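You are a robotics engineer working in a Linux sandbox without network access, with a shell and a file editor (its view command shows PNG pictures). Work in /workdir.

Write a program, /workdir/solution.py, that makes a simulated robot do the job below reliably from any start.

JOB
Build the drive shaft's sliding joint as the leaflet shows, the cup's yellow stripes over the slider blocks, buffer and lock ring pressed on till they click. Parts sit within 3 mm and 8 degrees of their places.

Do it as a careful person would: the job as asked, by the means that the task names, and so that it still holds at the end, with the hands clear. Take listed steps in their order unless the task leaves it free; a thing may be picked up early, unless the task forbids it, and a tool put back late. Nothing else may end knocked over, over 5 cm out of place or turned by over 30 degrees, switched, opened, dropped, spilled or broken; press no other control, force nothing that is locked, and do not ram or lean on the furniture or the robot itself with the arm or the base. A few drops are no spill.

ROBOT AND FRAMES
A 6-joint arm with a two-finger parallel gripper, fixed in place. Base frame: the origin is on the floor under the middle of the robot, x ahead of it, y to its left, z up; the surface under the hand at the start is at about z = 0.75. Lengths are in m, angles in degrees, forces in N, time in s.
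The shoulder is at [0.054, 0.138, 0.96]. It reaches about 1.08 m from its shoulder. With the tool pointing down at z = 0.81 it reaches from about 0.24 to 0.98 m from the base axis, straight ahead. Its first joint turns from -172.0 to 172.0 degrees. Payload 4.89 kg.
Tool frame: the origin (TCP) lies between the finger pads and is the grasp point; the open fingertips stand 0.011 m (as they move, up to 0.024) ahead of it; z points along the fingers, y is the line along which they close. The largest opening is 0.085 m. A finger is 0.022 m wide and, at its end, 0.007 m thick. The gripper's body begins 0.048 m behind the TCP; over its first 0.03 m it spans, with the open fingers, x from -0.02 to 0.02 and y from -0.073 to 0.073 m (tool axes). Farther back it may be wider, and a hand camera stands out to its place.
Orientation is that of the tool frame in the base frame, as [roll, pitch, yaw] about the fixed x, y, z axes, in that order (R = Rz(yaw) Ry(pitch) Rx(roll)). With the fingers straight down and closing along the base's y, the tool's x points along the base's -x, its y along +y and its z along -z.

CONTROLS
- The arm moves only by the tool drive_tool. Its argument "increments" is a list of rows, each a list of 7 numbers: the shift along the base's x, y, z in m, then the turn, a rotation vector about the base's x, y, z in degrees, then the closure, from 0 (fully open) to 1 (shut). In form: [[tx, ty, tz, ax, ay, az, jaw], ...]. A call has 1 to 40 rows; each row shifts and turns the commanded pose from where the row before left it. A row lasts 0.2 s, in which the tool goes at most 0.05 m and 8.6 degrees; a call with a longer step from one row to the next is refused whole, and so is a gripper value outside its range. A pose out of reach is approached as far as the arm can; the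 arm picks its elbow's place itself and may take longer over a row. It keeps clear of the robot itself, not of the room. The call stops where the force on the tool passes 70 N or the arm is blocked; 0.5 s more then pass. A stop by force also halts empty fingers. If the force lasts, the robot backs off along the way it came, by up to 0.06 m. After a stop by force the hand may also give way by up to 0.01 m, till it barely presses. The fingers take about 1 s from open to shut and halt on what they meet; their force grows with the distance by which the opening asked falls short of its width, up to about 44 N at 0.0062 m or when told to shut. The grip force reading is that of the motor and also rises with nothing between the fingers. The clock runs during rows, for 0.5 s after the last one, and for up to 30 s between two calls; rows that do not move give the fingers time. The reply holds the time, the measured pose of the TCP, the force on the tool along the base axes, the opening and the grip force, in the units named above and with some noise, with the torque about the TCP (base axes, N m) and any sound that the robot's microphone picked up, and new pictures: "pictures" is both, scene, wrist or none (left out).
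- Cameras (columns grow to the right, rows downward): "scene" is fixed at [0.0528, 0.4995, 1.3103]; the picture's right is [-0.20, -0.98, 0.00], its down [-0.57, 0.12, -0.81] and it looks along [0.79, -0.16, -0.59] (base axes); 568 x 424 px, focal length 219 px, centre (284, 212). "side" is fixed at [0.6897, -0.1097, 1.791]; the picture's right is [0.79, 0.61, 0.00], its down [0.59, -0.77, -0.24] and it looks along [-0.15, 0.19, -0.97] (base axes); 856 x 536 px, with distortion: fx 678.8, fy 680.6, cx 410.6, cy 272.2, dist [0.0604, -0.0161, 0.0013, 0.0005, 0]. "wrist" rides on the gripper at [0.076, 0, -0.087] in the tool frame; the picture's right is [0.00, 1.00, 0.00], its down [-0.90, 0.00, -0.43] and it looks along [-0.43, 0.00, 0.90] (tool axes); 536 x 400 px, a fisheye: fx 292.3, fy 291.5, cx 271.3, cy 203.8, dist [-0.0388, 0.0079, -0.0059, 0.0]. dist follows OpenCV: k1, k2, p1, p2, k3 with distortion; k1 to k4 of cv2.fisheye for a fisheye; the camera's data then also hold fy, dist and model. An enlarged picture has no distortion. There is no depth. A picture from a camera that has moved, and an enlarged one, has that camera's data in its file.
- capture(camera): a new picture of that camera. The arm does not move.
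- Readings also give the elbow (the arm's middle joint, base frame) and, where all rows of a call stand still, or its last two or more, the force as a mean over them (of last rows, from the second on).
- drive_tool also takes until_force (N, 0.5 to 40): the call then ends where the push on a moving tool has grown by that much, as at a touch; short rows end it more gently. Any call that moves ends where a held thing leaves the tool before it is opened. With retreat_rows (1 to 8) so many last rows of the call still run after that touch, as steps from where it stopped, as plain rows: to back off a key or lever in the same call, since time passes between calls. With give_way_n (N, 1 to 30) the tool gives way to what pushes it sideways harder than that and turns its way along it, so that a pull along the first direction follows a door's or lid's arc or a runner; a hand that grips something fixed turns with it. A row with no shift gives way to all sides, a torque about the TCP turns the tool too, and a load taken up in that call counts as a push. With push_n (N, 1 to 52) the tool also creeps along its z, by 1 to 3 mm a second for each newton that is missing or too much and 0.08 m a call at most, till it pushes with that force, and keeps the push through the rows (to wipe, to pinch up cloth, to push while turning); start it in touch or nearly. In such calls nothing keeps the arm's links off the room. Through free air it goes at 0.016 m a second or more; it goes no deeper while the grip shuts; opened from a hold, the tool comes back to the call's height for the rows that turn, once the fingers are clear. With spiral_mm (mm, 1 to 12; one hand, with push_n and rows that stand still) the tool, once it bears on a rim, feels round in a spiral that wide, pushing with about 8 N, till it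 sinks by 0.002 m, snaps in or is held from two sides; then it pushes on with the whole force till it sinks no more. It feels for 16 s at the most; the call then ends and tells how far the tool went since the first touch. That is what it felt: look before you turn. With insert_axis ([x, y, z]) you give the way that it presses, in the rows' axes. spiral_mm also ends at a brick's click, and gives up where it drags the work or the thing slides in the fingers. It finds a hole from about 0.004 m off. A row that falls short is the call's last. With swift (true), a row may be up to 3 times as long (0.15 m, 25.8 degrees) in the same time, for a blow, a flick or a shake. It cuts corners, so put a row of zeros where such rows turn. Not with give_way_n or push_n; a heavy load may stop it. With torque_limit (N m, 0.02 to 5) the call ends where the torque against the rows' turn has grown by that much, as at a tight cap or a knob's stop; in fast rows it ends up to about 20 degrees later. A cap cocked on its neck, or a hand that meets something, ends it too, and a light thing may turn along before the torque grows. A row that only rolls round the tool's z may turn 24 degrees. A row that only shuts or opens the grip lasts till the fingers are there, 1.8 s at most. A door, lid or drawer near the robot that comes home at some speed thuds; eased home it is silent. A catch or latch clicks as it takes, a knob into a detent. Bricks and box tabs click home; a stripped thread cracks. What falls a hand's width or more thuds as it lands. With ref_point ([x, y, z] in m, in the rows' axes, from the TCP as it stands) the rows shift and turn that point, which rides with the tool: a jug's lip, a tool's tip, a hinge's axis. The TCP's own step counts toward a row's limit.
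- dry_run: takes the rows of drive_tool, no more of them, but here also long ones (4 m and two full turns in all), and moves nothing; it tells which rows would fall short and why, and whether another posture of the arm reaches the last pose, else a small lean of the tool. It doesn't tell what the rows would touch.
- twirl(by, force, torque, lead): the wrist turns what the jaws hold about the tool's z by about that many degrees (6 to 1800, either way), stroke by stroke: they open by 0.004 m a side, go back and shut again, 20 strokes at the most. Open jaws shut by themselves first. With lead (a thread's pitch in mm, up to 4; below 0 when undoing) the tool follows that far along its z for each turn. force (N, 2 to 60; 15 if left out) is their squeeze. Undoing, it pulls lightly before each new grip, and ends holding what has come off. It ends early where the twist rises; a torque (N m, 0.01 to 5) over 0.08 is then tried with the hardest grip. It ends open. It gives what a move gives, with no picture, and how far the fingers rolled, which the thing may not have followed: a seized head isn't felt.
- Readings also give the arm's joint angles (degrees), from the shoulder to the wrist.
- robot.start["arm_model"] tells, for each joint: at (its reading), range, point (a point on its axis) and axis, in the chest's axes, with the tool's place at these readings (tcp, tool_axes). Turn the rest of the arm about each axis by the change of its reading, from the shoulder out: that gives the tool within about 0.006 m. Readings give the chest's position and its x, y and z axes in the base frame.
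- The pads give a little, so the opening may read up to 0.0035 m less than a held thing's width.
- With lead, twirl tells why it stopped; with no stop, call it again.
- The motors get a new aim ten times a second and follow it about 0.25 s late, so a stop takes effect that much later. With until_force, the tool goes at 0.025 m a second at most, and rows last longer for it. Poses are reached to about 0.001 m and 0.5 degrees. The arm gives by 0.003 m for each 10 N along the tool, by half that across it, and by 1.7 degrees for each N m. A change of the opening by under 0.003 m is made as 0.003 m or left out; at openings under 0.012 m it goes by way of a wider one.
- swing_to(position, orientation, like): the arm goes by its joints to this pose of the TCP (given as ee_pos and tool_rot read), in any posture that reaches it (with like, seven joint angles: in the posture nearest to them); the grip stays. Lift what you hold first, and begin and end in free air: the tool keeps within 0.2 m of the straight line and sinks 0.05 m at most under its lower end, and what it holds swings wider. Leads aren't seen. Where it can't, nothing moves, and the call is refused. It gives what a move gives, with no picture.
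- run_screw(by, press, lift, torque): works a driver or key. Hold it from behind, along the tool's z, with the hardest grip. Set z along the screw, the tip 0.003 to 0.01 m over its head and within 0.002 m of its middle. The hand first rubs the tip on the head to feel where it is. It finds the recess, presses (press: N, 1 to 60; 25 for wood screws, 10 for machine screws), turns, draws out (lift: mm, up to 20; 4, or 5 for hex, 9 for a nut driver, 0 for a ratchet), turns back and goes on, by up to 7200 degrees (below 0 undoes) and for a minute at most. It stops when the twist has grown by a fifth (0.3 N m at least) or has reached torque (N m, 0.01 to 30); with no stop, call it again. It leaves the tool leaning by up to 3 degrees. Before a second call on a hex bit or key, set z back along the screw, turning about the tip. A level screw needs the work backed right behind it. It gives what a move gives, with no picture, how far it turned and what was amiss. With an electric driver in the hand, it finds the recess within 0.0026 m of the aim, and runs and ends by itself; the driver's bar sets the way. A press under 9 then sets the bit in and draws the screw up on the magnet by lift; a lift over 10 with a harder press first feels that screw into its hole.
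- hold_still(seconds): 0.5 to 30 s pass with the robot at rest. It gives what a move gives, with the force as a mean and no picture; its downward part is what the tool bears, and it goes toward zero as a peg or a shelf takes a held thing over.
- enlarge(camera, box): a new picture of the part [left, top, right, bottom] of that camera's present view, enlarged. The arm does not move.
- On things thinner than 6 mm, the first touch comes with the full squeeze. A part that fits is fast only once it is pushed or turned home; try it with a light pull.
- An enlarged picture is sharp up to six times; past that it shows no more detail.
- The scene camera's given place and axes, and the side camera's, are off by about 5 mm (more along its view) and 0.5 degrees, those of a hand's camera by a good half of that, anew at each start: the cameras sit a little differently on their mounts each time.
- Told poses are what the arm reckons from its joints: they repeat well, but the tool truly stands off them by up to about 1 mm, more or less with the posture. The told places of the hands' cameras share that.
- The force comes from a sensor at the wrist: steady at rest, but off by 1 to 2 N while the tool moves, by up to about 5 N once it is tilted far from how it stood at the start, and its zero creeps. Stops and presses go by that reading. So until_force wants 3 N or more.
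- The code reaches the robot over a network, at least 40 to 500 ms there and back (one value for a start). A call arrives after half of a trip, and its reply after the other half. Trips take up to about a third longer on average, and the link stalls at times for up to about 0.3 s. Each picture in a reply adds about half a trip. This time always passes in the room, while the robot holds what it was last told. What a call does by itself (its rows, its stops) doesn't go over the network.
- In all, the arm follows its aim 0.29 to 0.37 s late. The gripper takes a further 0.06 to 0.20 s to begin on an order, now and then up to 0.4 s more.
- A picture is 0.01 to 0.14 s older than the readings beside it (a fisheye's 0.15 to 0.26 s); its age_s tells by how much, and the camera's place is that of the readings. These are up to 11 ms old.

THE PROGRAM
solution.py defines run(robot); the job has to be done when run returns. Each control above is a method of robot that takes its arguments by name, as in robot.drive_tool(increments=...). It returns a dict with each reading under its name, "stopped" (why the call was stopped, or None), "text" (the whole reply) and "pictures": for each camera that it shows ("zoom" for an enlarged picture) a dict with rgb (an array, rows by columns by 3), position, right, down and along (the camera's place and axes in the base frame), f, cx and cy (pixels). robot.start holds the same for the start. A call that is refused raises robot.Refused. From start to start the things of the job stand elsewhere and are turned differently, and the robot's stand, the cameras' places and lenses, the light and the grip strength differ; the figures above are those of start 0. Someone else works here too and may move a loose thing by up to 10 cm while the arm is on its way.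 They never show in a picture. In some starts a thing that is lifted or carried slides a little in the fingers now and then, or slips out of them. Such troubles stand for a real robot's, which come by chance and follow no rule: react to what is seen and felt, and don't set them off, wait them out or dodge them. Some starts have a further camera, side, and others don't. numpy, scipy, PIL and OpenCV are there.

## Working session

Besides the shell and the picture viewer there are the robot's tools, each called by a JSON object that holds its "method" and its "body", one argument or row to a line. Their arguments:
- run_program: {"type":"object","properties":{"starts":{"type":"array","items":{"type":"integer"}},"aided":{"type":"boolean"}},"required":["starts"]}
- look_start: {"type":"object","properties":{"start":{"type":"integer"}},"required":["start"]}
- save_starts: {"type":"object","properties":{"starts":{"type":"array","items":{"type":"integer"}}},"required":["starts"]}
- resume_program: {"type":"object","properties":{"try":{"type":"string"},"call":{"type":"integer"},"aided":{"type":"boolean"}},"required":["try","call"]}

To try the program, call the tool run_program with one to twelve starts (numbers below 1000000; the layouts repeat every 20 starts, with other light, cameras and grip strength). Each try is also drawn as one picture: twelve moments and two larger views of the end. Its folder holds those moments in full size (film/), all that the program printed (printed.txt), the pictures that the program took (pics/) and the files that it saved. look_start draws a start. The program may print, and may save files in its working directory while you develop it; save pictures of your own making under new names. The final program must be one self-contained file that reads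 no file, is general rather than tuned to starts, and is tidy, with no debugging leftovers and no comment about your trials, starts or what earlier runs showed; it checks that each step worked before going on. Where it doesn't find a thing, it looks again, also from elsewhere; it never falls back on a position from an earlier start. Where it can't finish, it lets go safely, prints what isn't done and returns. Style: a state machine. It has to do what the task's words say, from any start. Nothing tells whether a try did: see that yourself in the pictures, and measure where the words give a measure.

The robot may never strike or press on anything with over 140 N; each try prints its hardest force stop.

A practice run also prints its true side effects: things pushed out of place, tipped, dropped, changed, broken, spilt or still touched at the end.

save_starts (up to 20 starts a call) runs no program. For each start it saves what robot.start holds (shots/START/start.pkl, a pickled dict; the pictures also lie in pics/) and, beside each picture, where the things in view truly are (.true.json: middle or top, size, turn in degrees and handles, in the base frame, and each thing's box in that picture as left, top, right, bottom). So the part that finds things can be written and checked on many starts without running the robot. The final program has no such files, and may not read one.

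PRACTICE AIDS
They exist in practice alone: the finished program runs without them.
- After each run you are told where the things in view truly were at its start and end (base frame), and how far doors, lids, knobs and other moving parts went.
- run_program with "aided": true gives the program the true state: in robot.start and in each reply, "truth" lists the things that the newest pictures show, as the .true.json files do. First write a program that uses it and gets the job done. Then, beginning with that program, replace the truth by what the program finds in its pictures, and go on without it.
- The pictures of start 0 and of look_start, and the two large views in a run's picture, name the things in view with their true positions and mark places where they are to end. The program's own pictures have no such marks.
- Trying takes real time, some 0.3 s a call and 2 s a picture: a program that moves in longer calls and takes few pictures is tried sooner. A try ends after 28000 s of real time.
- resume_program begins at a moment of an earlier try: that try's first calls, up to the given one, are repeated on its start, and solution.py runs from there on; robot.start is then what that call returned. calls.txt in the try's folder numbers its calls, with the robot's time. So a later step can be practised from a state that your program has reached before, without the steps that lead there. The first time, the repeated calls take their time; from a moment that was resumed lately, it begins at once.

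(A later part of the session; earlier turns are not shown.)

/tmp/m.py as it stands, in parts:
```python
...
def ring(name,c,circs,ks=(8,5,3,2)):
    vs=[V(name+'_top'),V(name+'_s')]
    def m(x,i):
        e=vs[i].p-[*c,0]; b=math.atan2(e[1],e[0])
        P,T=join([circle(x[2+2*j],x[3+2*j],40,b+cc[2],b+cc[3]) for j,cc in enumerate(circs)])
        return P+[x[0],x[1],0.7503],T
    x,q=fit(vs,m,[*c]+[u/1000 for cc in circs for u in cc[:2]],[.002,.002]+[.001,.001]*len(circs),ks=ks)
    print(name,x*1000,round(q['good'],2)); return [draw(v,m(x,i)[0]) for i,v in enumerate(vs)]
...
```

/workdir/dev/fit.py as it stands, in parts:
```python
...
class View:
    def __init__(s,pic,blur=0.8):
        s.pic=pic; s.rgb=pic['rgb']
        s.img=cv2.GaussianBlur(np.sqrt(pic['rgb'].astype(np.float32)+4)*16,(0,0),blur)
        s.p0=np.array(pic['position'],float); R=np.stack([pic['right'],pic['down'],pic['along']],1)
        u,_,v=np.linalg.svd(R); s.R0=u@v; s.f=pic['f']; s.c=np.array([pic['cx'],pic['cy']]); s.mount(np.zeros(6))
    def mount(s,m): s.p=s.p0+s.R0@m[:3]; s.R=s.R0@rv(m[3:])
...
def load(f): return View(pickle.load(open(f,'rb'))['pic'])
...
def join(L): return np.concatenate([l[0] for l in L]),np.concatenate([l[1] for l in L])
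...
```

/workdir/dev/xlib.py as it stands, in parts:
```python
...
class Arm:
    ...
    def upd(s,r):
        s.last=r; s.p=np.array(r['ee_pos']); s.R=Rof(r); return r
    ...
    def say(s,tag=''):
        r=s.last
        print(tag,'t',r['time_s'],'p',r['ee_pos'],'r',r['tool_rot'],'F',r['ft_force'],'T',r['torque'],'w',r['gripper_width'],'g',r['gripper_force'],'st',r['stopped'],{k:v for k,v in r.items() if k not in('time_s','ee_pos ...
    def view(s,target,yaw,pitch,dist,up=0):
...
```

```bash
cd /workdir
cat > dev/e5.py <<'EOF'
def run(robot):
    a=Arm(robot)
    L=open('log.txt','w')
    C=[a.p.copy(),a.R.copy()]
    def rows(rr,**kw):
        for r in rr:
            C[0]=C[0]+r[:3]; C[1]=Rot.from_rotvec(r[3:6],degrees=True).as_matrix()@C[1]
        return a.upd(robot.drive_tool(increments=[[float(x) for x in r] for r in rr],**kw))
    def err():
        return '(%5.1f %5.1f %5.1f|%4.1f %4.1f %4.1f)'%(*((a.p-C[0])*1000),*Rot.from_matrix(a.R@C[1].T).as_rotvec(degrees=True))
    Z=[0]*7
    d=(np.array([0.55,0.2,0.92])-C[0])/6
    rows([[*d,0,0,0,0]]*6); print('arrive',err(),file=L)
    rng=np.random.default_rng(0)
    for name,fin in [('1x2',[[0,-.002,0]]),('1x3',[[0,-.003,0]]),('1x5',[[0,-.005,0]]),('1x10',[[0,-.01,0]]),('3x3',[[0,-.003,0]]*3),('8x1',[[0,-.001,0]]*8),('z1x4',[[0,0,-.004]])]:
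        for rep in range(3):
            back=-np.sum(fin,0)+rng.normal(0,.001,3)
            rows([[*back,0,0,0,0],Z,Z]); s=err()
            rows([[*f,0,0,0,0] for f in fin]); s+=' -> '+err()
            rows([Z]); s+=' '+err()
            print(name,s,file=L,flush=True)
    for rep in range(6):
        d=rng.normal(0,.0003,3)
        rows([[*d,0,0,2,0],[0,0,0,0,0,-2,0]]); s=err(); rows([Z]); s+=' '+err()
        print('yawdither',s,file=L,flush=True)
    for rep in range(4):
        rows([[0,0,0,0,0,1,0]]*1); s=err(); rows([Z]); s+=' '+err()
        print('yaw1',s,file=L,flush=True)
    s=''
    for rep in range(12):
        rows([[0,.0002,0,0,0,0,0]]); s+=err()+('\n' if rep%3==2 else '')
    print(s,file=L,flush=True)
EOF
cat dev/xlib.py dev/e5.py > solution.py
```

```text
(no output)
```

{"method": "run_program", "body": {
  "starts": [0],
  "aided": true
}}

```text
start 0: the program ran to its end; ended at 111 s after 96 calls; force stops 0; side effects: none; picture: runs/007_start0/film.png
truly, at the start (base frame, m): rubber boot middle [0.375, 0.139, 0.775], turned 18.0 degrees; cross pin middle [0.529, 0.357, 0.765], turned -89.0 degrees; slider block middle [0.638, 0.255, 0.758], turned 17.0 degrees; slider block middle [0.74, 0.083, 0.758], turned -155.0 degrees; striped drive cup middle [0.591, -0.082, 0.79], turned 2.0 degrees; boot band middle [0.645, 0.4, 0.754], turned -159.0 degrees; stub bearing middle [0.461, 0.02, 0.756], turned 88.0 degrees; end buffer middle [0.7, 0.197, 0.756], turned -51.0 degrees; lock ring middle [0.635, -0.2, 0.764], turned -90.0 degrees; drive shaft leaflet middle [0.869, 0.08, 0.883], turned -90.0 degrees
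truly, at the end (base frame, m): rubber boot middle [0.375, 0.139, 0.775], turned 18.0 degrees; cross pin middle [0.529, 0.357, 0.765], turned -89.0 degrees; slider block middle [0.638, 0.255, 0.758], turned 17.0 degrees; slider block middle [0.74, 0.083, 0.758], turned -155.0 degrees; striped drive cup middle [0.591, -0.082, 0.79], turned 2.0 degrees; boot band middle [0.645, 0.4, 0.754], turned -159.0 degrees; stub bearing middle [0.461, 0.02, 0.756], turned 88.0 degrees; end buffer middle [0.7, 0.197, 0.756], turned -51.0 degrees; lock ring middle [0.635, -0.2, 0.764], turned -90.0 degrees; drive shaft leaflet middle [0.869, 0.08, 0.883], turned -90.0 degrees; amber lens middle [0.505, 0.575, 0.776], turned -90.0 degrees; red lens middle [0.605, 0.575, 0.776], turned -90.0 degrees
```

```bash
cd /workdir; cat $(ls -d runs/*/ | tail -1)log.txt | cut -c1-190
```

```text
arrive (  0.6   0.0  -0.5|-0.1  0.0  0.0)
1x2 (  0.7   0.0  -0.0| 0.0  0.0  0.0) -> (  0.4   0.4   0.2| 0.0  0.0  0.0) (  0.4   0.3   0.2| 0.0  0.0  0.0)
1x2 (  0.4   0.6  -0.2| 0.0  0.0  0.0) -> (  0.2   0.6  -0.2| 0.0  0.0  0.0) (  0.2   0.6  -0.2| 0.0  0.0  0.0)
1x2 (  0.7   0.5  -0.6| 0.0  0.0  0.0) -> (  0.3   0.7  -0.3| 0.0  0.0  0.0) (  0.3   0.7  -0.4| 0.0  0.0  0.0)
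1x3 (  0.8   0.4  -0.3| 0.0  0.0  0.0) -> (  0.3   0.2  -0.3| 0.0  0.0  0.0) (  0.2   0.2  -0.3| 0.0  0.0  0.0)
1x3 (  0.8   0.1  -0.2| 0.0  0.0  0.0) -> (  0.2  -0.0  -0.4| 0.0  0.0  0.0) (  0.3  -0.0  -0.3| 0.0  0.0  0.0)
1x3 (  0.7   0.9  -0.1| 0.0  0.0  0.0) -> ( -0.1   0.7  -0.1| 0.0  0.0  0.0) ( -0.1   0.7   0.0| 0.0  0.0  0.0)
1x5 (  0.8  -0.1   0.3| 0.0  0.0  0.0) -> (  0.9   0.5   0.4| 0.0  0.0  0.0) (  0.9   0.4   0.3| 0.0  0.0  0.0)
1x5 (  0.3   0.3  -0.2| 0.0  0.0  0.0) -> (  0.5   0.8  -0.1| 0.0  0.0  0.0) (  0.6   0.8  -0.1| 0.0  0.0  0.0)
1x5 (  0.6  -0.2  -0.1| 0.0  0.0  0.0) -> (  0.7   0.6  -0.1| 0.0  0.0  0.0) (  0.8   0.6  -0.2| 0.0  0.0  0.0)
1x10 (  0.2   0.2  -0.4| 0.0  0.0  0.0) -> (  0.4   0.7  -0.3| 0.0  0.0  0.0) (  0.4   0.7  -0.3| 0.0  0.0  0.0)
1x10 (  0.0   0.8  -0.1| 0.0  0.0  0.0) -> (  0.4   0.6   0.1| 0.0  0.0  0.0) (  0.5   0.6   0.1| 0.0  0.0  0.0)
1x10 ( -0.0   0.9  -0.2| 0.0  0.0  0.0) -> (  0.2   0.4  -0.2| 0.0  0.0  0.0) (  0.3   0.3  -0.2| 0.0  0.0  0.0)
3x3 (  0.4  -0.1   0.0| 0.0  0.0  0.0) -> (  0.7   0.2   0.2| 0.0  0.0  0.0) (  0.7   0.3   0.2| 0.0  0.0  0.0)
3x3 ( -0.2   0.5  -0.2| 0.0  0.0  0.0) -> (  0.6   0.6  -0.1| 0.0  0.0  0.0) (  0.6   0.7  -0.1| 0.0  0.0  0.0)
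3x3 ( -0.2   0.2  -0.3| 0.0  0.0  0.0) -> (  0.3   0.2   0.2| 0.0  0.0  0.0) (  0.2   0.1   0.2| 0.0  0.0  0.0)
8x1 (  0.2  -0.1   0.0| 0.0  0.0  0.0) -> (  0.6   0.1  -0.1| 0.0  0.0  0.0) (  0.6   0.1  -0.1| 0.0  0.0  0.0)
8x1 (  0.6   0.5  -0.5| 0.0  0.0  0.0) -> (  0.1   1.0  -0.2| 0.0  0.0  0.0) (  0.1   1.0  -0.2| 0.0  0.0  0.0)
8x1 ( -0.2   0.4   0.3| 0.0  0.0  0.0) -> (  0.1   0.5   0.4| 0.0  0.0  0.0) (  0.1   0.6   0.4| 0.0  0.0  0.0)
z1x4 (  0.6   0.4   0.2| 0.0  0.0  0.0) -> (  0.4   0.3   0.5| 0.0  0.0  0.0) (  0.4   0.3   0.5| 0.0  0.0  0.0)
z1x4 (  0.5   0.3   0.0| 0.0  0.0  0.0) -> (  0.4   0.5   0.0| 0.0  0.0  0.0) (  0.4   0.5   0.0| 0.0  0.0  0.0)
z1x4 (  0.8   0.6  -0.2| 0.0  0.0  0.0) -> (  0.6   0.6  -0.0| 0.0  0.0  0.0) (  0.6   0.6   0.1| 0.0  0.0  0.0)
yawdither (  0.6   0.5   0.2|-0.0 -0.0  0.1) (  0.6   0.5   0.1|-0.0 -0.0  0.1)
yawdither (  0.1   0.1  -0.1|-0.0 -0.0  0.2) (  0.1   0.1  -0.1|-0.0 -0.0  0.2)
yawdither ( -0.1   0.4  -0.3|-0.0 -0.0  0.0) ( -0.1   0.3  -0.3|-0.0 -0.0  0.1)
yawdither (  0.7   0.5   0.0| 0.0 -0.0  0.2) (  0.7   0.5  -0.1| 0.0 -0.0  0.2)
yawdither ( -0.1   0.8  -0.4|-0.0  0.0 -0.1) ( -0.1   0.8  -0.4|-0.0  0.0 -0.1)
yawdither ( -0.1   0.2  -0.4|-0.0 -0.0  0.0) ( -0.2   0.2  -0.4|-0.0 -0.0  0.0)
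yaw1 ( -0.2   0.2  -0.4|-0.0 -0.0  0.1) ( -0.2   0.2  -0.4|-0.0 -0.0  0.0)
yaw1 ( -0.2   0.3  -0.4| 0.0 -0.0  0.0) ( -0.2   0.3  -0.4| 0.0 -0.0  0.0)
yaw1 ( -0.2   0.3  -0.4| 0.0 -0.0  0.1) ( -0.2   0.3  -0.4|-0.0 -0.0  0.0)
yaw1 ( -0.2   0.3  -0.4|-0.0  0.1  0.0) ( -0.2   0.3  -0.4|-0.0  0.1  0.0)
( -0.2   0.1  -0.4|-0.0  0.1  0.0)( -0.2  -0.1  -0.4|-0.0  0.1  0.0)(  0.2   0.7  -0.5|-0.0  0.1  0.0)
(  0.2   0.5  -0.5|-0.0  0.1  0.0)(  0.2   0.3  -0.5|-0.0  0.1  0.0)(  0.2   0.1  -0.4|-0.0 -0.0  0.0)
(  0.2  -0.1  -0.4|-0.0  0.1  0.0)(  0.3   0.8  -0.5|-0.0  0.1  0.0)(  0.3   0.5  -0.5|-0.0  0.1  0.0)
(  0.3   0.3  -0.5|-0.0  0.1  0.0)(  0.3   0.2  -0.5|-0.0  0.1  0.0)(  0.3  -0.0  -0.5|-0.0  0.1  0.0)
```

```bash
cd /workdir; cat > dev/e5.py <<'EOF'
def run(robot):
    a=Arm(robot)
    L=open('log.txt','w')
    C=[a.p.copy(),a.R.copy()]
    def rows(rr,**kw):
        for r in rr:
            C[0]=C[0]+r[:3]; C[1]=Rot.from_rotvec(r[3:6],degrees=True).as_matrix()@C[1]
        return a.upd(robot.drive_tool(increments=[[float(x) for x in r] for r in rr],**kw))
    def st():
        return np.r_[(a.p-O)*1000,Rot.from_matrix(a.R@R0.T).as_rotvec(degrees=True)]
    def f(v): return '(%5.1f %5.1f %5.1f|%4.1f %4.1f %4.1f)'%tuple(v)
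    def cmd(): return np.r_[(C[0]-O)*1000,Rot.from_matrix(C[1]@R0.T).as_rotvec(degrees=True)]
    Z=[0]*7
    O=np.array([0.55,0.2,0.92]); R0=a.R.copy()
    d=(O-C[0])/6
    rows([[*d,0,0,0,0]]*6); rows([Z]); last=st(); print('arrive',f(last),file=L)
    for name,row,n in [('x+',[.0002,0,0,0,0,0,0],16),('x-',[-.0002,0,0,0,0,0,0],16),('z+',[0,0,.0002,0,0,0,0],16),('z-',[0,0,-.0002,0,0,0,0],16),('rx+',[0,0,0,.1,0,0,0],14),('rx-',[0,0,0,-.1,0,0,0],14)]:
        for i in range(n):
            rows([row]); s=st()
            if np.abs(s-last).max()>0.16: print(name,'cmd',f(cmd()),'at',f(s),a.last['joint angles'],file=L,flush=True); last=s
    for i in range(8):
        rows([[0,.005,0,0,0,0,0],Z,[0,-.005,0,0,0,0,0],Z]); print('rep',f(cmd()),f(st()),file=L,flush=True)
    for i in range(4):
        rows([[0,0,.0001,0,0,0,0]]*2,give_way_n=10); print('gw',f(cmd()),f(st()),file=L,flush=True)
    for i in range(4):
        rows([[0,0,.0001,0,0,0,0]]*2,until_force=10); print('uf',f(cmd()),f(st()),file=L,flush=True)
EOF
cat dev/xlib.py dev/e5.py > solution.py
```

```text
(no output)
```

{"method": "run_program", "body": {
  "starts": [0],
  "aided": true
}}

```text
start 0: the program ran to its end; ended at 117 s after 110 calls; force stops 0; side effects: none; picture: runs/008_start0/film.png
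truly, at the start (base frame, m): rubber boot middle [0.375, 0.139, 0.775], turned 18.0 degrees; cross pin middle [0.529, 0.357, 0.765], turned -89.0 degrees; slider block middle [0.638, 0.255, 0.758], turned 17.0 degrees; slider block middle [0.74, 0.083, 0.758], turned -155.0 degrees; striped drive cup middle [0.591, -0.082, 0.79], turned 2.0 degrees; boot band middle [0.645, 0.4, 0.754], turned -159.0 degrees; stub bearing middle [0.461, 0.02, 0.756], turned 88.0 degrees; end buffer middle [0.7, 0.197, 0.756], turned -51.0 degrees; lock ring middle [0.635, -0.2, 0.764], turned -90.0 degrees; drive shaft leaflet middle [0.869, 0.08, 0.883], turned -90.0 degrees
truly, at the end (base frame, m): rubber boot middle [0.375, 0.139, 0.775], turned 18.0 degrees; cross pin middle [0.529, 0.357, 0.765], turned -89.0 degrees; slider block middle [0.638, 0.255, 0.758], turned 17.0 degrees; slider block middle [0.74, 0.083, 0.758], turned -155.0 degrees; striped drive cup middle [0.591, -0.082, 0.79], turned 2.0 degrees; boot band middle [0.645, 0.4, 0.754], turned -159.0 degrees; stub bearing middle [0.461, 0.02, 0.756], turned 88.0 degrees; end buffer middle [0.7, 0.197, 0.756], turned -51.0 degrees; lock ring middle [0.635, -0.2, 0.764], turned -90.0 degrees; drive shaft leaflet middle [0.869, 0.08, 0.883], turned -90.0 degrees; amber lens middle [0.505, 0.575, 0.776], turned -90.0 degrees; red lens middle [0.605, 0.575, 0.776], turned -90.0 degrees
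```

```bash
cd /workdir; cat $(ls -d runs/*/ | tail -1)log.txt | cut -c1-190
```

```text
arrive (  0.1   0.2  -0.2| 0.0  0.0  0.0)
x+ cmd (  0.2  -0.0  -0.0| 0.0  0.0  0.0) at (  1.0   0.3  -0.1| 0.0  0.0  0.0) [7.5, 11.5, 0.0, 111.7, 123.2, 90.0, 7.6]
x+ cmd (  1.4  -0.0  -0.0| 0.0  0.0  0.0) at (  1.7   0.1  -0.3| 0.0  0.0  0.0) [7.5, 11.6, 0.0, 111.5, 123.2, 90.0, 7.5]
x+ cmd (  2.4  -0.0  -0.0| 0.0  0.0  0.0) at (  3.0   0.8  -0.3| 0.0  0.0  0.0) [7.6, 11.8, 0.0, 111.3, 123.1, 90.0, 7.6]
x- cmd (  2.0  -0.0  -0.0| 0.0  0.0  0.0) at (  2.0   0.1   0.1| 0.0  0.0  0.0) [7.5, 11.6, 0.0, 111.5, 123.2, 90.0, 7.5]
x- cmd (  1.8  -0.0  -0.0| 0.0  0.0  0.0) at (  2.0   0.1  -0.1| 0.0  0.0  0.0) [7.5, 11.6, 0.0, 111.5, 123.2, 90.0, 7.5]
x- cmd (  1.0  -0.0  -0.0| 0.0  0.0  0.0) at (  1.0   0.2   0.1| 0.0  0.0  0.0) [7.5, 11.5, 0.0, 111.7, 123.2, 90.0, 7.6]
x- cmd (  0.0  -0.0  -0.0| 0.0  0.0  0.0) at (  0.1   0.3   0.0| 0.0  0.0  0.0) [7.6, 11.4, 0.0, 111.8, 123.2, 90.0, 7.6]
z+ cmd (  0.0  -0.0   0.8| 0.0  0.0  0.0) at ( -0.1   0.4   0.7| 0.0  0.0  0.0) [7.6, 11.3, 0.0, 111.7, 123.0, 90.0, 7.6]
z+ cmd (  0.0  -0.0   1.8| 0.0  0.0  0.0) at (  0.1   0.5   2.0| 0.0  0.0  0.0) [7.6, 11.3, 0.0, 111.6, 122.9, 90.0, 7.6]
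z+ cmd (  0.0  -0.0   2.8| 0.0  0.0  0.0) at (  0.1   0.5   2.8| 0.0  0.0  0.0) [7.6, 11.2, 0.0, 111.5, 122.7, 90.0, 7.6]
z- cmd (  0.0  -0.0   2.4| 0.0  0.0  0.0) at (  0.2   0.6   1.8| 0.0  0.0  0.0) [7.6, 11.3, 0.0, 111.6, 122.9, 90.0, 7.6]
z- cmd (  0.0  -0.0   1.4| 0.0  0.0  0.0) at (  0.2   0.3   0.9| 0.0  0.0  0.0) [7.6, 11.3, 0.0, 111.7, 123.0, 90.0, 7.6]
z- cmd (  0.0  -0.0   0.4| 0.0  0.0  0.0) at (  0.2   0.4   0.1| 0.0  0.0  0.0) [7.6, 11.4, 0.0, 111.8, 123.2, 90.0, 7.6]
rx+ cmd (  0.0  -0.0  -0.0| 0.4 -0.0 -0.0) at (  0.2   0.3   0.1| 0.5 -0.1  0.0) [7.4, 11.3, 0.0, 112.0, 123.4, 89.5, 7.4]
rx+ cmd (  0.0  -0.0  -0.0| 0.9  0.0 -0.0) at (  0.1   0.1   0.0| 1.0 -0.2  0.0) [7.1, 11.2, 0.0, 112.2, 123.7, 89.1, 7.1]
rx+ cmd (  0.0  -0.0  -0.0| 1.4 -0.0 -0.0) at (  0.3   0.0   0.2| 1.6  0.2 -0.0) [6.8, 11.2, 0.0, 112.0, 123.3, 88.4, 6.8]
rx- cmd (  0.0  -0.0  -0.0| 1.1  0.0  0.0) at (  0.1   0.2   0.1| 1.0 -0.2  0.0) [7.1, 11.2, 0.0, 112.2, 123.7, 89.1, 7.2]
rx- cmd (  0.0  -0.0  -0.0| 0.6  0.0  0.0) at (  0.2   0.4   0.3| 0.5 -0.1  0.0) [7.4, 11.3, 0.0, 112.0, 123.4, 89.5, 7.4]
rx- cmd (  0.0  -0.0  -0.0| 0.1  0.0  0.0) at (  0.2   0.4   0.2|-0.0  0.0  0.0) [7.6, 11.4, 0.0, 111.8, 123.2, 90.0, 7.6]
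rep (  0.0  -0.0  -0.0|-0.0  0.0  0.0) (  0.3   0.1   0.3|-0.0  0.0  0.0)
rep (  0.0  -0.0  -0.0|-0.0  0.0  0.0) (  0.3   0.0   0.3|-0.0  0.0  0.0)
rep (  0.0  -0.0  -0.0|-0.0  0.0  0.0) (  0.4   0.4   0.3|-0.0  0.0  0.0)
rep (  0.0  -0.0  -0.0|-0.0  0.0  0.0) (  0.7   0.3   0.3|-0.0  0.0  0.0)
rep (  0.0  -0.0  -0.0|-0.0  0.0  0.0) (  0.6   0.5   0.5|-0.0  0.0  0.0)
rep (  0.0  -0.0  -0.0|-0.0  0.0  0.0) (  0.4   0.7   0.4|-0.0  0.0  0.0)
rep (  0.0  -0.0  -0.0|-0.0  0.0  0.0) (  0.4   0.5   0.4|-0.0  0.0  0.0)
rep (  0.0  -0.0  -0.0|-0.0  0.0  0.0) (  0.3   0.8   0.4|-0.0  0.0  0.0)
gw (  0.0  -0.0   0.2|-0.0  0.0  0.0) (  0.3   0.8   0.4|-0.0  0.0  0.0)
gw (  0.0  -0.0   0.4|-0.0  0.0  0.0) (  0.3   0.8   0.4|-0.0  0.0  0.0)
gw (  0.0  -0.0   0.6|-0.0  0.0  0.0) (  0.2   0.8   0.4|-0.0  0.0  0.0)
gw (  0.0  -0.0   0.8|-0.0  0.0  0.0) (  0.3   0.8   0.4|-0.0  0.0  0.0)
uf (  0.0  -0.0   1.0|-0.0  0.0  0.0) (  0.4   0.8   1.2|-0.0  0.0  0.0)
uf (  0.0  -0.0   1.2|-0.0  0.0  0.0) (  0.4   0.8   1.2|-0.0  0.0  0.0)
uf (  0.0  -0.0   1.4|-0.0  0.0  0.0) (  0.5   0.8   1.2|-0.0  0.0  0.0)
uf (  0.0  -0.0   1.6|-0.0  0.0  0.0) (  0.5   0.8   1.2|-0.0  0.0  0.0)
```

```bash
cd /workdir
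mkdir -p src; cat > src/a_core.py <<'EOF'
"""Builds the drive shaft's sliding joint as its leaflet shows.

Order: boot, cross pin, two slider blocks, buffer, cup, band, bearing, lock ring.
The hand camera is calibrated on the fixture. Every part is found by its colour, measured by
fitting its edges, measured again in the hand, fitted by feel, and checked in a picture.
Lengths are in metres and angles in radians unless a name says otherwise.
"""
import math

import cv2
import numpy as np
from scipy.spatial.transform import Rotation

MM = 1e-3
DEG = math.pi / 180
EX, EY, EZ = np.eye(3)

# The hand, in the tool frame.
TOOL_DOWN = np.diag([-1.0, 1.0, -1.0])
CAMERA_AT = np.array([76.5, 0.0, -86.6]) * MM
CAMERA_AXES = np.array([[0, 1, 0], [-0.9023, 0, -0.4311], [-0.4311, 0, 0.9023]]).T
FULL_OPENING = 85 * MM
PAD_HALF_WIDTH = 11 * MM
FINGER_THICKNESS = 7 * MM


class Setback(Exception):
    """A step did not go as planned; it may be tried again."""


class Impasse(Exception):
    """The job cannot be finished."""


# ---------------------------------------------------------------- geometry

def turn(vector):
    return cv2.Rodrigues(np.asarray(vector, float))[0]


def turn_vector(matrix):
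    return Rotation.from_matrix(matrix).as_rotvec()


def unit(vector):
    return vector / (np.linalg.norm(vector, axis=-1, keepdims=True) + 1e-12)


def wrap(angle, period=2 * math.pi):
    return (angle + period / 2) % period - period / 2


def heading(vector):
    return math.atan2(vector[1], vector[0])


def level(angle):
    """The horizontal unit vector with this heading."""
    return np.array([math.cos(angle), math.sin(angle), 0.0])


def angle_between(a, b):
    return math.atan2(np.linalg.norm(np.cross(a, b)), np.dot(a, b))


def align(a, b):
    """The least rotation that takes direction a to direction b."""
    return turn(unit(np.cross(a, b)) * angle_between(a, b))


class Pose:
    """A place p and axes R."""

    def __init__(self, p=(0, 0, 0), R=None):
        self.p = np.array(p, float)
        self.R = np.eye(3) if R is None else np.array(R, float)

    def __matmul__(self, other):
        return Pose(self.out(other.p), self.R @ other.R)

    def inverse(self):
        return Pose(-self.p @ self.R, self.R.T)

    def out(self, points):
        return np.asarray(points) @ self.R.T + self.p

    def into(self, points):
        return (np.asarray(points) - self.p) @ self.R

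    def shifted(self, by):
        return Pose(self.p + by, self.R)

    def turned(self, vector, about=None):
        about = self.p if about is None else about
        return Pose(about + turn(vector) @ (self.p - about), turn(vector) @ self.R)


def hand_axes(yaw, pitch=0.0):
    """Fingers down, the camera looking towards yaw; pitch swings the fingers that way."""
    return turn(EZ * yaw) @ turn(-EY * pitch) @ TOOL_DOWN


def hand_yaw(axes):
    return heading(np.cross(axes[:, 1], EZ))


def tip_reach(opening):
    """How far the fingertips stand ahead of the TCP."""
    return MM * np.interp(opening / MM, [0, 10, 20, 28, 42, 52, 60, 70, 85],
                          [24.0, 24.4, 24.1, 23.6, 22.3, 20.6, 18.9, 16.3, 11.0])


# ---------------------------------------------------------------- the arm

class Arm:
    """Moves the tool and keeps track of its commanded and its measured pose."""

    def __init__(self, robot):
        self.robot = robot
        self.jaw = 0.0
        self.clicks = 0
        self._read(robot.start)
        self.aim = Pose(self.pose.p, self.pose.R)
        model = robot.start["arm_model"]
        points = np.array(model["point"]) + robot.start["chest position"]
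        self.pivot = points[0]
        self.side_offset = np.dot(points[5] - points[0], model["axis"][1])
        self.hand_length = points[5][2] - self.pose.p[2]
        self.wrist_length = np.linalg.norm(points[6][:2] - points[5][:2])
        self.stretch = sum(np.linalg.norm(np.cross(points[k + 1] - points[k], model["axis"][1]))
                           for k in (2, 3))

    def _read(self, reply):
        self.reply = reply
        axes = Rotation.from_euler("xyz", reply["tool_rot"], degrees=True).as_matrix()
        self.pose = Pose(reply["ee_pos"], axes)
        self.force = np.array(reply.get("mean force", reply["ft_force"]))
        self.opening = reply["gripper_width"]
        self.clicks += "click" in reply["text"].lower()

    def _base_turn(self, wrist):
        offset = wrist[:2] - self.pivot[:2]
        return heading(offset) - math.asin(min(1, self.side_offset / np.linalg.norm(offset)))

    def _wrist_yaw(self, pose):
        """The hand's yaw, unwrapped so that it lies within the last joint's range."""
        base = self._base_turn(pose.p - self.hand_length * pose.R[:, 2])
        return base + wrap(hand_yaw(pose.R) - base), base

    def reach_margin(self, pose):
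        """By how much the arm could stretch beyond this pose; below zero it is out of reach."""
        yaw, base = self._wrist_yaw(pose)
        if abs(yaw - base) > 160 * DEG:
            return -1.0
        link = unit(np.cross(pose.R[:, 2], level(base + math.pi / 2)))
        wrist = pose.p - self.hand_length * pose.R[:, 2] - self.wrist_length * link - self.pivot
        span = math.hypot(np.dot(wrist, level(base)), wrist[2])
        return min(self.stretch - 10 * MM - span, span - 0.18)

    def drive(self, poses, settle=0, **options):
        """One row for each pose. Tells whether the call was stopped."""
        rows, last = [], self.aim
        for pose in poses:
            rows.append([*(pose.p - last.p), *(turn_vector(pose.R @ last.R.T) / DEG), self.jaw])
            last = pose
        rows += [[0.0] * 6 + [self.jaw]] * settle
        rows = np.array(rows, float).tolist()
        for first in range(0, len(rows), 40):
            self._read(self.robot.drive_tool(increments=rows[first:first + 40], **options))
            if self.reply["stopped"]:
                kept = np.allclose(last.R, self.aim.R, atol=1e-6)
                self.aim = Pose(self.pose.p, last.R if kept else self.pose.R)
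                return True
        self.aim = last
        return False

    def line(self, start, goal, step=40 * MM, swing=8 * DEG):
        """Poses from start to goal, turning the way that the last joint allows."""
        yaw0, yaw1 = self._wrist_yaw(start)[0], self._wrist_yaw(goal)[0]
        lean0 = turn(-EZ * yaw0) @ start.R
        lean = turn_vector(turn(-EZ * yaw1) @ goal.R @ lean0.T)
        count = max(1, math.ceil(np.linalg.norm(goal.p - start.p) / step - 1e-6),
                    math.ceil(math.hypot(yaw1 - yaw0, np.linalg.norm(lean)) / swing))
        return [Pose(start.p + t * (goal.p - start.p),
                     turn(EZ * (yaw0 + t * (yaw1 - yaw0))) @ turn(t * lean) @ lean0)
                for t in np.arange(1, count + 1) / count]

    def move(self, *goals, step=40 * MM, settle=2):
        """A move through free air."""
        poses = [self.aim]
        for goal in goals:
            poses += self.line(poses[-1], goal, step)
        if self.drive(poses[1:], settle):
            raise Setback("the arm was stopped: " + self.reply["stopped"])
        if settle and angle_between(self.pose.R[:, 2], self.aim.R[:, 2]) > 0.8 * DEG:
            self.aim = Pose(self.aim.p, self.pose.R)

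    def place(self, goal, step=20 * MM):
        """A move through free air, corrected in the whole millimetres that the arm follows."""
        self.move(goal, step=step)
        for _ in range(3):
            error = (goal.p - self.pose.p) / MM
            steps = np.where(np.abs(error) > 0.56, np.round(error), 0) * MM
            if not steps.any():
                break
            self.drive([self.aim.shifted(steps)], settle=2)

    def shift(self, by, step=20 * MM, settle=2):
        """A straight move, also in touch with things. Tells whether it was stopped."""
        return self.drive(self.line(self.aim, self.aim.shifted(by), step), settle)

    def feel(self, by, force, step=2 * MM):
        """A straight move that ends at a touch. Tells whether it touched."""
        return self.drive(self.line(self.aim, self.aim.shifted(by), step), until_force=force)

    def grip(self, opening):
        """Drives the fingers to this opening."""
        self.jaw = float(np.clip(1 - opening / FULL_OPENING, 0, 1))
        self.drive([], settle=3)

    def rest(self):
        """Stands still; gives the mean force."""
        self._read(self.robot.hold_still(seconds=0.5))
        return self.force

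EOF
cat > src/b_vision.py <<'EOF'

# ---------------------------------------------------------------- pictures

class View:
    """A picture with its camera: pinhole, or fisheye for the hand camera's whole view."""

    def __init__(self, picture, tool=None, mount=np.zeros(6)):
        self.rgb = picture["rgb"]
        self.size = np.array(self.rgb.shape[1::-1])
        self.focal = np.array([picture["f"], picture.get("fy") or picture["f"]])
        self.centre = np.array([picture["cx"], picture["cy"]])
        self.fisheye = picture["dist"] if picture.get("model") == "fisheye" else None
        axes = np.stack([picture["right"], picture["down"], picture["along"]], 1)
        self.told = Pose(picture["position"], Rotation.from_matrix(axes).as_matrix())
        if tool is not None:
            self.tool = Pose(tool.p, self.told.R @ Rotation.from_matrix(CAMERA_AXES.T).as_matrix())
            self.told.p = self.tool.out(CAMERA_AT)
        self.remount(mount)
        self.tone = cv2.GaussianBlur(16 * np.sqrt(self.rgb.astype(np.float32) + 4), (0, 0), 0.9)

    def remount(self, mount):
        self.camera = self.told @ Pose(mount[:3], turn(mount[3:]))

    def project(self, points):
        local = self.camera.into(points)
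        if self.fisheye is None:
            return self.centre + self.focal * local[..., :2] / np.maximum(local[..., 2:], 1e-3)
        radius = np.linalg.norm(local[..., :2], axis=-1, keepdims=True) + 1e-9
        angle = np.minimum(np.arctan2(radius, local[..., 2:]), 1.4)
        bent = angle * (1 + sum(k * angle ** (2 * n + 2) for n, k in enumerate(self.fisheye)))
        return self.centre + self.focal * local[..., :2] / radius * bent

    def shows(self, pixels, margin=3):
        return np.all((pixels > margin) & (pixels < self.size - 1 - margin), axis=-1)

    def sample(self, image, pixels):
        pixels = np.asarray(pixels, np.float32) - 0.5
        return cv2.remap(image, pixels[..., 0], pixels[..., 1], cv2.INTER_LINEAR,
                         borderMode=cv2.BORDER_REPLICATE)

    def pixel_size(self, point):
        return self.camera.into(point)[2] / self.focal[0]


class Eye:
    """The hand camera, with the error of its mount once that is known."""

    def __init__(self, arm):
        self.arm = arm
        self.mount = np.zeros(6)
        self.lens = arm.robot.start["pictures"]["wrist"]

    def whole(self):
        picture = self.arm.robot.capture(camera="wrist")["pictures"]["wrist"]
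        return View(picture, self.arm.pose, self.mount)

    def zoom(self, point, span):
        """An enlarged picture that covers about span around the point."""
        axes = self.arm.pose.R @ CAMERA_AXES
        lens = dict(self.lens, right=axes[:, 0], down=axes[:, 1], along=axes[:, 2])
        view = View(lens, self.arm.pose, self.mount)
        half = max(42, span / 2 / np.linalg.norm(point - view.camera.p) * view.focal[0])
        half = min(half, view.size[1] / 2 - 1)
        middle = np.clip(view.project(point), half, view.size - half)
        box = [int(k) for k in (*(middle - half), *(middle + half))]
        picture = self.arm.robot.enlarge(camera="wrist", box=box)["pictures"]["zoom"]
        return View(picture, self.arm.pose, self.mount)


def viewpoint(target, yaw, pitch, distance, above=0.0):
    """The tool pose that shows target at this distance, that angle above the picture's middle."""
    axes = hand_axes(yaw, pitch)
    sight = axes @ CAMERA_AXES @ [0, -math.sin(above), math.cos(above)]
    return Pose(target - distance * sight - axes @ CAMERA_AT, axes)


# ---------------------------------------------------------------- shapes

def curve(function, count, first=0.0, last=2 * math.pi):
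    """Points along a parametric curve, with their tangents: an array [count, 2, 3]."""
    t = first + (last - first) * (np.arange(count) + 0.5) / count
    points = function(t)
    return np.stack([points, unit(function(t + 1e-4) - points)], 1)


def circle(radius, z):
    count = int(np.clip(radius / MM * 4, 28, 64))
    return curve(lambda a: np.stack([radius * np.cos(a), radius * np.sin(a), z + 0 * a], 1), count)


def segment(a, b, count=10):
    a, b = np.array(a, float), np.array(b, float)
    return curve(lambda t: a + t[:, None] * (b - a), count, 0.06, 0.94)


class Round:
    """A turned part, z along its axis. Outlines and rims are (radius, z) in millimetres."""

    def __init__(self, outside, bore, rims, walls=()):
        self.outside = np.array(outside, float) * MM
        self.bore = np.array(bore or [(-1, 0)], float) * MM
        self.rims = np.concatenate([circle(r * MM, z * MM) for r, z in rims])
        self.walls = np.array(walls, float) * MM
        self.radius = self.outside[:, 0].max()
        self.bottom, self.top = self.outside[0, 1], self.outside[-1, 1]
        self.middle = EZ * (self.bottom + self.top) / 2
        self.span = math.hypot(2 * self.radius, self.top - self.bottom)

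    def contains(self, points):
        r, z = np.hypot(points[..., 0], points[..., 1]), points[..., 2]
        skin = 0.05 * MM
        return ((z > self.bottom + skin) & (z < self.top - skin)
                & (r < np.interp(z, self.outside[:, 1], self.outside[:, 0]) - skin)
                & (r > np.interp(z, self.bore[:, 1], self.bore[:, 0]) + skin))

    def edges(self, eye):
        found = [self.rims]
        for radius, low, high in self.walls:
            spread = math.acos(min(1, radius / (math.hypot(eye[0], eye[1]) + 1e-9)))
            for sign in (-1, 1) if spread > 0.3 else ():
                foot = radius * level(heading(eye) + sign * spread)
                count = int(np.clip((high - low) / MM / 1.5, 4, 20))
                found.append(segment(foot + EZ * low, foot + EZ * high, count))
        return np.concatenate(found)


class Block:
    """A slider block about its middle, z along its bore."""
    half, depth, bevel, bore = 8.5 * MM, 4 * MM, 1.5 * MM, 5.2 * MM
    middle, span, radius = np.zeros(3), 26 * MM, 9.5 * MM

    def __init__(self):
        found = [circle(self.bore, z) for z in (-self.depth, self.depth)]
        flat = self.half - self.bevel
        for quarter in range(4):
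            side = Pose(R=turn(EZ * quarter * math.pi / 2))
            for sign in (-1, 1):
                found.append(segment(*side.out([[self.half, -flat, sign * self.depth],
                                                [self.half, flat, sign * self.depth]]), 12))
                found.append(segment(*side.out([[self.half, sign * flat, -self.depth],
                                                [self.half, sign * flat, self.depth]]), 5))
        self.lines = np.concatenate(found)

    def contains(self, points):
        x, y, z = np.abs(np.moveaxis(points, -1, 0)) + 0.05 * MM
        return ((np.maximum(x, y) < self.half) & (x + y < 2 * self.half - self.bevel)
                & (z < self.depth) & (np.hypot(x, y) > self.bore + 0.15 * MM))

    def edges(self, eye):
        return self.lines


class Plate:
    """The fixture's red plate, by the edges that stand out against the bench."""
    half = np.array([45.0, 62.0]) * MM
    height = 6 * MM
    middle, span = np.zeros(3), 155 * MM

    def contains(self, points):
        x, y, z = np.abs(points[..., 0]), np.abs(points[..., 1]), points[..., 2]
        return (x < 26 * MM) & (y < 32 * MM) & (z < 38 * MM)

    def edges(self, eye):
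        found = []
        for across, along in ((0, 1), (1, 0)):
            for sign in (-1, 1):
                ends = np.zeros((2, 3))
                ends[:, across] = sign * (self.half[across] - 0.1 * MM)
                ends[:, along] = -self.half[along], self.half[along]
                ends[:, 2] = 0.2 * MM if sign * eye[across] > self.half[across] else self.height - 0.2 * MM
                found.append(segment(*ends, 18))
        return np.concatenate(found)


class Fingers:
    """The two fingers in the tool frame, as far as they hide things."""

    def __init__(self, opening):
        self.opening = opening

    def contains(self, points):
        x, y, z = np.abs(points[..., 0]), np.abs(points[..., 1]), points[..., 2]
        return ((x < PAD_HALF_WIDTH + 0.7 * MM) & (y > self.opening / 2 - 0.3 * MM)
                & (y < self.opening / 2 + 16 * MM) & (z < tip_reach(self.opening) + 0.7 * MM))


HOLE_HEIGHT, HOLE_RADIUS, SHAFT_RADIUS = 120 * MM, 5.2 * MM, 12 * MM


class Shaft(Round):
    """The shaft in the fixture's frame, with the mouths of its cross hole."""

    def __init__(self):
        super().__init__([(18, 50), (18, 54.5), (12, 54.6), (12, 130), (10, 132), (5, 132.01),
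                          (5, 138), (4, 139)], None, [(4, 139), (5, 138), (10, 132), (12, 130)])
        self.middle, self.span = EZ * 130 * MM, 36 * MM
        for sign in (-1, 1):
            def mouth(a):
                x = HOLE_RADIUS * np.cos(a)
                return np.stack([x, sign * np.sqrt(SHAFT_RADIUS ** 2 - x ** 2),
                                 HOLE_HEIGHT + HOLE_RADIUS * np.sin(a)], 1)
            self.rims = np.concatenate([self.rims, curve(mouth, 24)])


PLATE, SHAFT, BLOCK = Plate(), Shaft(), Block()
BOOT = Round([(15, 0), (15, 8), (22, 20), (29.9, 38), (29.9, 40), (28.2, 40.5), (28.2, 49)],
             [(12.5, 0), (12.5, 8), (23, 41), (26.6, 41.1), (26.6, 49)],
             [(28.2, 49), (29.9, 39.5), (23, 41), (12.5, 0)])
PIN = Round([(4, -20), (5, -19), (5, 19), (4, 20)], None,
            [(4, -20), (5, -19), (5, 19), (4, 20)], [(5, -19, 19)])
BUFFER = Round([(10, 0), (10, 10.3), (8.5, 11.8)], None,
               [(10, 0), (10, 10.3), (8.5, 11.8)], [(10, 0, 10.3)])
CUP = Round([(26, 0), (26, 51), (23, 54), (13, 54.01), (13, 57), (10, 57.01), (10, 69), (8, 69.5),
             (8, 78.8), (6.8, 80)], None,
            [(26, 0), (26, 51), (23, 54), (13, 57), (10, 69), (8, 78.8), (6.8, 80)], [(26, 0, 51)])
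BAND = Round([(30.5, 0), (30.5, 8.7)], [(29.3, 0), (29.3, 8.7)], [(30.5, 8.7), (29.3, 8.7)])
BEARING = Round([(21, 0), (21, 12)], [(10.2, 0), (10.2, 11.4), (10.8, 12)],
                [(21, 11.7), (18.85, 12), (13.1, 12), (10.8, 12)])
RING = Round([(14, 0), (14, 4)], [(8.2, 0), (8.2, 3.4), (8.8, 4)], [(13.85, 4), (8.8, 4), (14, 0)])


# ---------------------------------------------------------------- edge fitting

def visible_edges(view, shape, pose, screens=()):
    """The shape's edge samples that neither it nor the screens, (shape, pose) pairs, hide."""
    edges = shape.edges(pose.into(view.camera.p))
    points = pose.out(edges[:, 0])
    steps = np.concatenate([np.arange(0.3, 12, 0.4), np.arange(12, 110, 1.2)]) * MM
    rays = points[:, None] + unit(view.camera.p - points)[:, None] * steps[:, None]
    shown = view.shows(view.project(points))
    for screen, where in [(shape, pose), *screens]:
        shown &= ~screen.contains(where.into(rays)).any(1)
    return edges[shown]


def outline(view, edges, pose):
    """Where the edge samples lie in the picture, and their normals there."""
    pixels = view.project(pose.out(edges[:, 0]))
    along = unit(view.project(pose.out(edges[:, 0] + 1e-4 * edges[:, 1])) - pixels)
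    return pixels, along[:, ::-1] * [-1, 1]


def find_edges(view, pixels, normals, reach):
    """The picture's edge next to each sample, within reach pixels, and how clear it is (0 to 1)."""
    offsets = np.arange(-reach - 1, reach + 1.01, 0.5)
    across = pixels[:, None] + normals[:, None] * offsets[:, None]
    along = normals[:, None, ::-1] * [-1, 1]
    profile = sum(view.sample(view.tone, across + k * along) for k in (-3, -1, 1, 3)) / 4
    slope, offsets = np.linalg.norm(profile[:, 2:] - profile[:, :-2], axis=2), offsets[2:-2]
    before, here, after = slope[:, :-2], slope[:, 1:-1], slope[:, 2:]
    merit = np.sqrt(here) * (here >= before) * (here > after) * np.exp(-(offsets / reach) ** 2)
    pick = np.arange(len(pixels)), merit.argmax(1)
    a, b, c = before[pick], here[pick], after[pick]
    clarity = np.clip((b - 2.5) / 5, 0, 1) * (merit[pick] > 0)
    offset = offsets[pick[1]] + 0.25 * (a - c) / np.minimum(a - 2 * b + c, -1e-6)
    return pixels + normals * np.where(clarity > 0, offset, 0)[:, None], clarity


def adjust(scene, count, reaches):
    """Fits count unknowns, each a priori 0 +- 1, to the edges in pictures.

    scene(x) lists (view, shape, pose, screens). Gives x and, for each entry, the share of its
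    edge samples that lie on an edge of the picture.
    """
    x = np.zeros(count)
    for reach in reaches:
        targets = []
        for view, shape, pose, screens in scene(x):
            edges = visible_edges(view, shape, pose, screens)
            if len(edges) < 8:
                targets.append(None)
                continue
            pixels, normals = outline(view, edges, pose)
            targets.append((edges[:, 0], normals, *find_edges(view, pixels, normals, reach)))
        if not any(targets):
            return x, [0.0] * len(targets)

        def misses(values):
            return [((view.project(pose.out(target[0])) - target[2]) * target[1]).sum(1)
                    for (view, _, pose, _), target in zip(scene(values), targets) if target]

        trust = np.concatenate([t[3] * min(1.0, 40 / len(t[3])) for t in targets if t])
        miss = np.concatenate(misses(x))
        slopes = np.stack([np.concatenate(misses(x + 1e-3 * e)) - miss for e in np.eye(count)], 1) / 1e-3
        change = np.zeros(count)
        for _ in range(6):
            weight = trust / (1 + ((miss + slopes @ change) / max(0.7, reach / 4)) ** 2)
            change = -np.linalg.solve(slopes.T @ (slopes * weight[:, None]) + np.eye(count),
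                                      slopes.T @ (weight * miss) + x)
        x = x + change
    left = iter(misses(x))
    return x, [float(np.mean((np.abs(next(left)) < 1.5) & (t[3] > 0.2))) if t else 0.0 for t in targets]


def best_shifts(view, shape, pose, screens, reach):
    """Slides the outline over the picture. Gives the best overlap and its shift in pixels."""
    edges = visible_edges(view, shape, pose, screens)
    if len(edges) < 8:
        return 0.0, np.zeros(2)
    pixels, normals = outline(view, edges[::1 + len(edges) // 130], pose)
    if not hasattr(view, "steepness"):
        dy, dx = np.gradient(cv2.GaussianBlur(view.tone, (0, 0), 1.3), axis=(0, 1))
        view.steepness = np.stack([(dx * dx).sum(2), (2 * dx * dy).sum(2), (dy * dy).sum(2)], -1)
    grid = np.arange(-reach, reach + 0.1, max(2.0, reach / 22))
    shifts = np.stack(np.meshgrid(grid, grid), -1).reshape(-1, 2)
    tensor = view.sample(view.steepness, pixels[:, None] + shifts)
    mix = np.stack([normals[:, 0] ** 2, normals[:, 0] * normals[:, 1], normals[:, 1] ** 2], 1)
    across = np.maximum(np.einsum("nsk,nk->ns", tensor, mix), 0)
    total = tensor[..., 0] + tensor[..., 2] + 1e-6
    score = ((across / total) ** 3 * np.sqrt(across) / (np.sqrt(across) + 2.5)).mean(0)
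    return float(score.max()), shifts[score.argmax()]


def fit_pose(views, shape, guesses, spread, axes=np.eye(3), search=0.0, screens=()):
    """The pose that best explains the views, and the share of edges that it explains.

    spread says how far the guesses may be off: three shifts along the axes, three turns about
    them. With search, the outline is first slid that far over the first view.
    """
    spread = np.asarray(spread, float)
    view, ranked = views[0], []
    for guess in guesses:
        score = 0.0
        if search:
            middle = guess.out(shape.middle)
            score, shift = best_shifts(view, shape, guess, screens, search / view.pixel_size(middle))
            ways = axes * spread[:3]
            effect = (view.project(middle + 1e-3 * ways.T) - view.project(middle)).T / 1e-3
            guess = guess.shifted(ways @ np.linalg.pinv(effect) @ shift)
        ranked.append((score, guess))
    results = []
    for _, guess in sorted(ranked, key=lambda pair: -pair[0])[:3]:
        def moved(x):
            change = x * spread
            return guess.turned(axes @ change[3:], guess.out(shape.middle)).shifted(axes @ change[:3])
        x, shares = adjust(lambda x: [(v, shape, moved(x), screens) for v in views], 6, (7, 5, 3, 2, 2))
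        results.append((moved(x), float(np.mean(shares))))
    return max(results, key=lambda result: result[1])

EOF
cat > /tmp/t2.py <<'EOF'
import pickle,sys
src=''.join(open('/workdir/src/'+f).read() for f in ['a_core.py','b_vision.py']); exec(src)
np.set_printoptions(precision=2,suppress=True,linewidth=190)
def ld(f,m=np.zeros(6)):
    d=pickle.load(open(f,'rb')); return View(d['pic'],Pose(d['ee']),m)
import time
for D,X0 in [('runs/005_start0/',(.58,.08)),('runs/005_start9/',(.58,.03))]:
  for idx,zs in [(range(16),3e-3),([1,3,5,7,11,13,15],3e-3),([1,3,5,7,11,13,15],1e-5),([1,5,7,11,13],1e-5),([0,6,12,15],1e-5)]:
    t=time.time()
    vf=[ld(D+f'c{i:02d}_f.pkl') for i in idx]; vt=[ld(D+f'c{i:02d}_t.pkl') for i in idx]
    sp=np.array([.01,.01,zs,.05,.004,.004,.004,.006,.006,.006]); base=np.r_[X0,.75,np.zeros(7)]
    def scene(x,both):
        y=base+x*sp; P=Pose(y[:3],turn(EZ*y[3]))
        for v in vf+vt: v.remount(y[4:])
        return [(v,PLATE,P,[(SHAFT,P)]) for v in vf]+([(v,SHAFT,P,()) for v in vt] if both else [])
    x,s=adjust(lambda x:scene(x,0),10,(22,14,8,5,3)); base=base+x*sp
    x,s=adjust(lambda x:scene(x,1),10,(7,5,3,2,2)); y=base+x*sp
    print(y*1000,np.mean(s[:len(vf)]).round(2),np.mean(s[len(vf):]).round(2),round(time.time()-t,1))
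EOF
python3 /tmp/t2.py; sed -i 's/np.float32) - 0.5/np.float32) - 0.0/' src/b_vision.py; python3 /tmp/t2.py
```

```text
[580.13  79.9  750.82  -0.47   0.36   0.44  -2.39   0.15  -2.92   3.53] 0.96 0.79 0.6
[580.11  79.93 750.65  -0.52   0.3    0.4   -2.23   0.51  -2.56   3.59] 0.97 0.9 0.2
[580.06  79.89 750.01  -0.2    0.26   0.11  -1.52   1.11  -2.58   3.65] 0.97 0.82 0.2
[580.05  79.98 750.     4.42  -0.08   0.22  -1.6    1.38  -0.62  -0.21] 0.96 0.87 0.2
[580.08  79.98 750.    -0.91   0.73  -0.09  -1.85  -0.69  -4.33   3.82] 0.95 0.91 0.1
[580.14  29.87 751.    -1.81  -2.87   0.07   5.83  -0.65  -3.92   0.94] 0.96 0.79 0.5
[580.28  30.18 757.12   0.22  -4.09   1.75   0.17  -3.56   0.9    0.59] 0.87 0.16 0.2
[580.08  29.81 750.     0.53  -2.8   -0.29   6.74   0.12  -3.69  -0.9 ] 0.96 0.72 0.2
[580.09  29.82 750.     2.25  -2.93  -0.34   6.48  -0.2   -3.02  -2.23] 0.95 0.77 0.2
[580.09  29.94 750.    -2.68  -2.82  -0.31   6.57  -0.47  -4.07   1.79] 0.95 0.94 0.1
[580.12  79.91 750.91  -0.84   0.26   0.36  -2.49  -0.87  -2.     4.1 ] 0.96 0.81 0.6
[580.11  79.93 750.64  -0.51   0.16   0.29  -2.21  -0.33  -1.54   4.13] 0.97 0.92 0.2
[580.07  79.87 750.01  -0.17   0.13  -0.04  -1.55  -0.05  -1.6    3.98] 0.97 0.79 0.2
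[580.05  79.97 750.     2.71  -0.04   0.2   -1.55   0.91  -0.44   1.78] 0.96 0.85 0.2
[580.07  79.97 750.    -1.23   0.6   -0.19  -1.85  -1.41  -3.47   4.41] 0.95 0.91 0.1
[580.14  29.87 750.96  -1.76  -2.97  -0.03   5.83  -1.52  -2.94   1.12] 0.96 0.79 0.5
[580.12  29.81 757.89  -0.88  -2.82   2.92  -0.41  -1.47  -3.16   0.03] 0.87 0.58 0.2
[580.09  29.82 750.     0.36  -2.87  -0.36   6.71  -0.67  -2.93  -0.48] 0.97 0.71 0.2
[580.09  29.82 750.    -0.15  -2.88  -0.38   6.52  -0.77  -2.88  -0.17] 0.95 0.74 0.2
[580.07  29.93 750.    -3.11  -2.9   -0.41   6.56  -1.2   -3.37   2.17] 0.95 0.94 0.1
```

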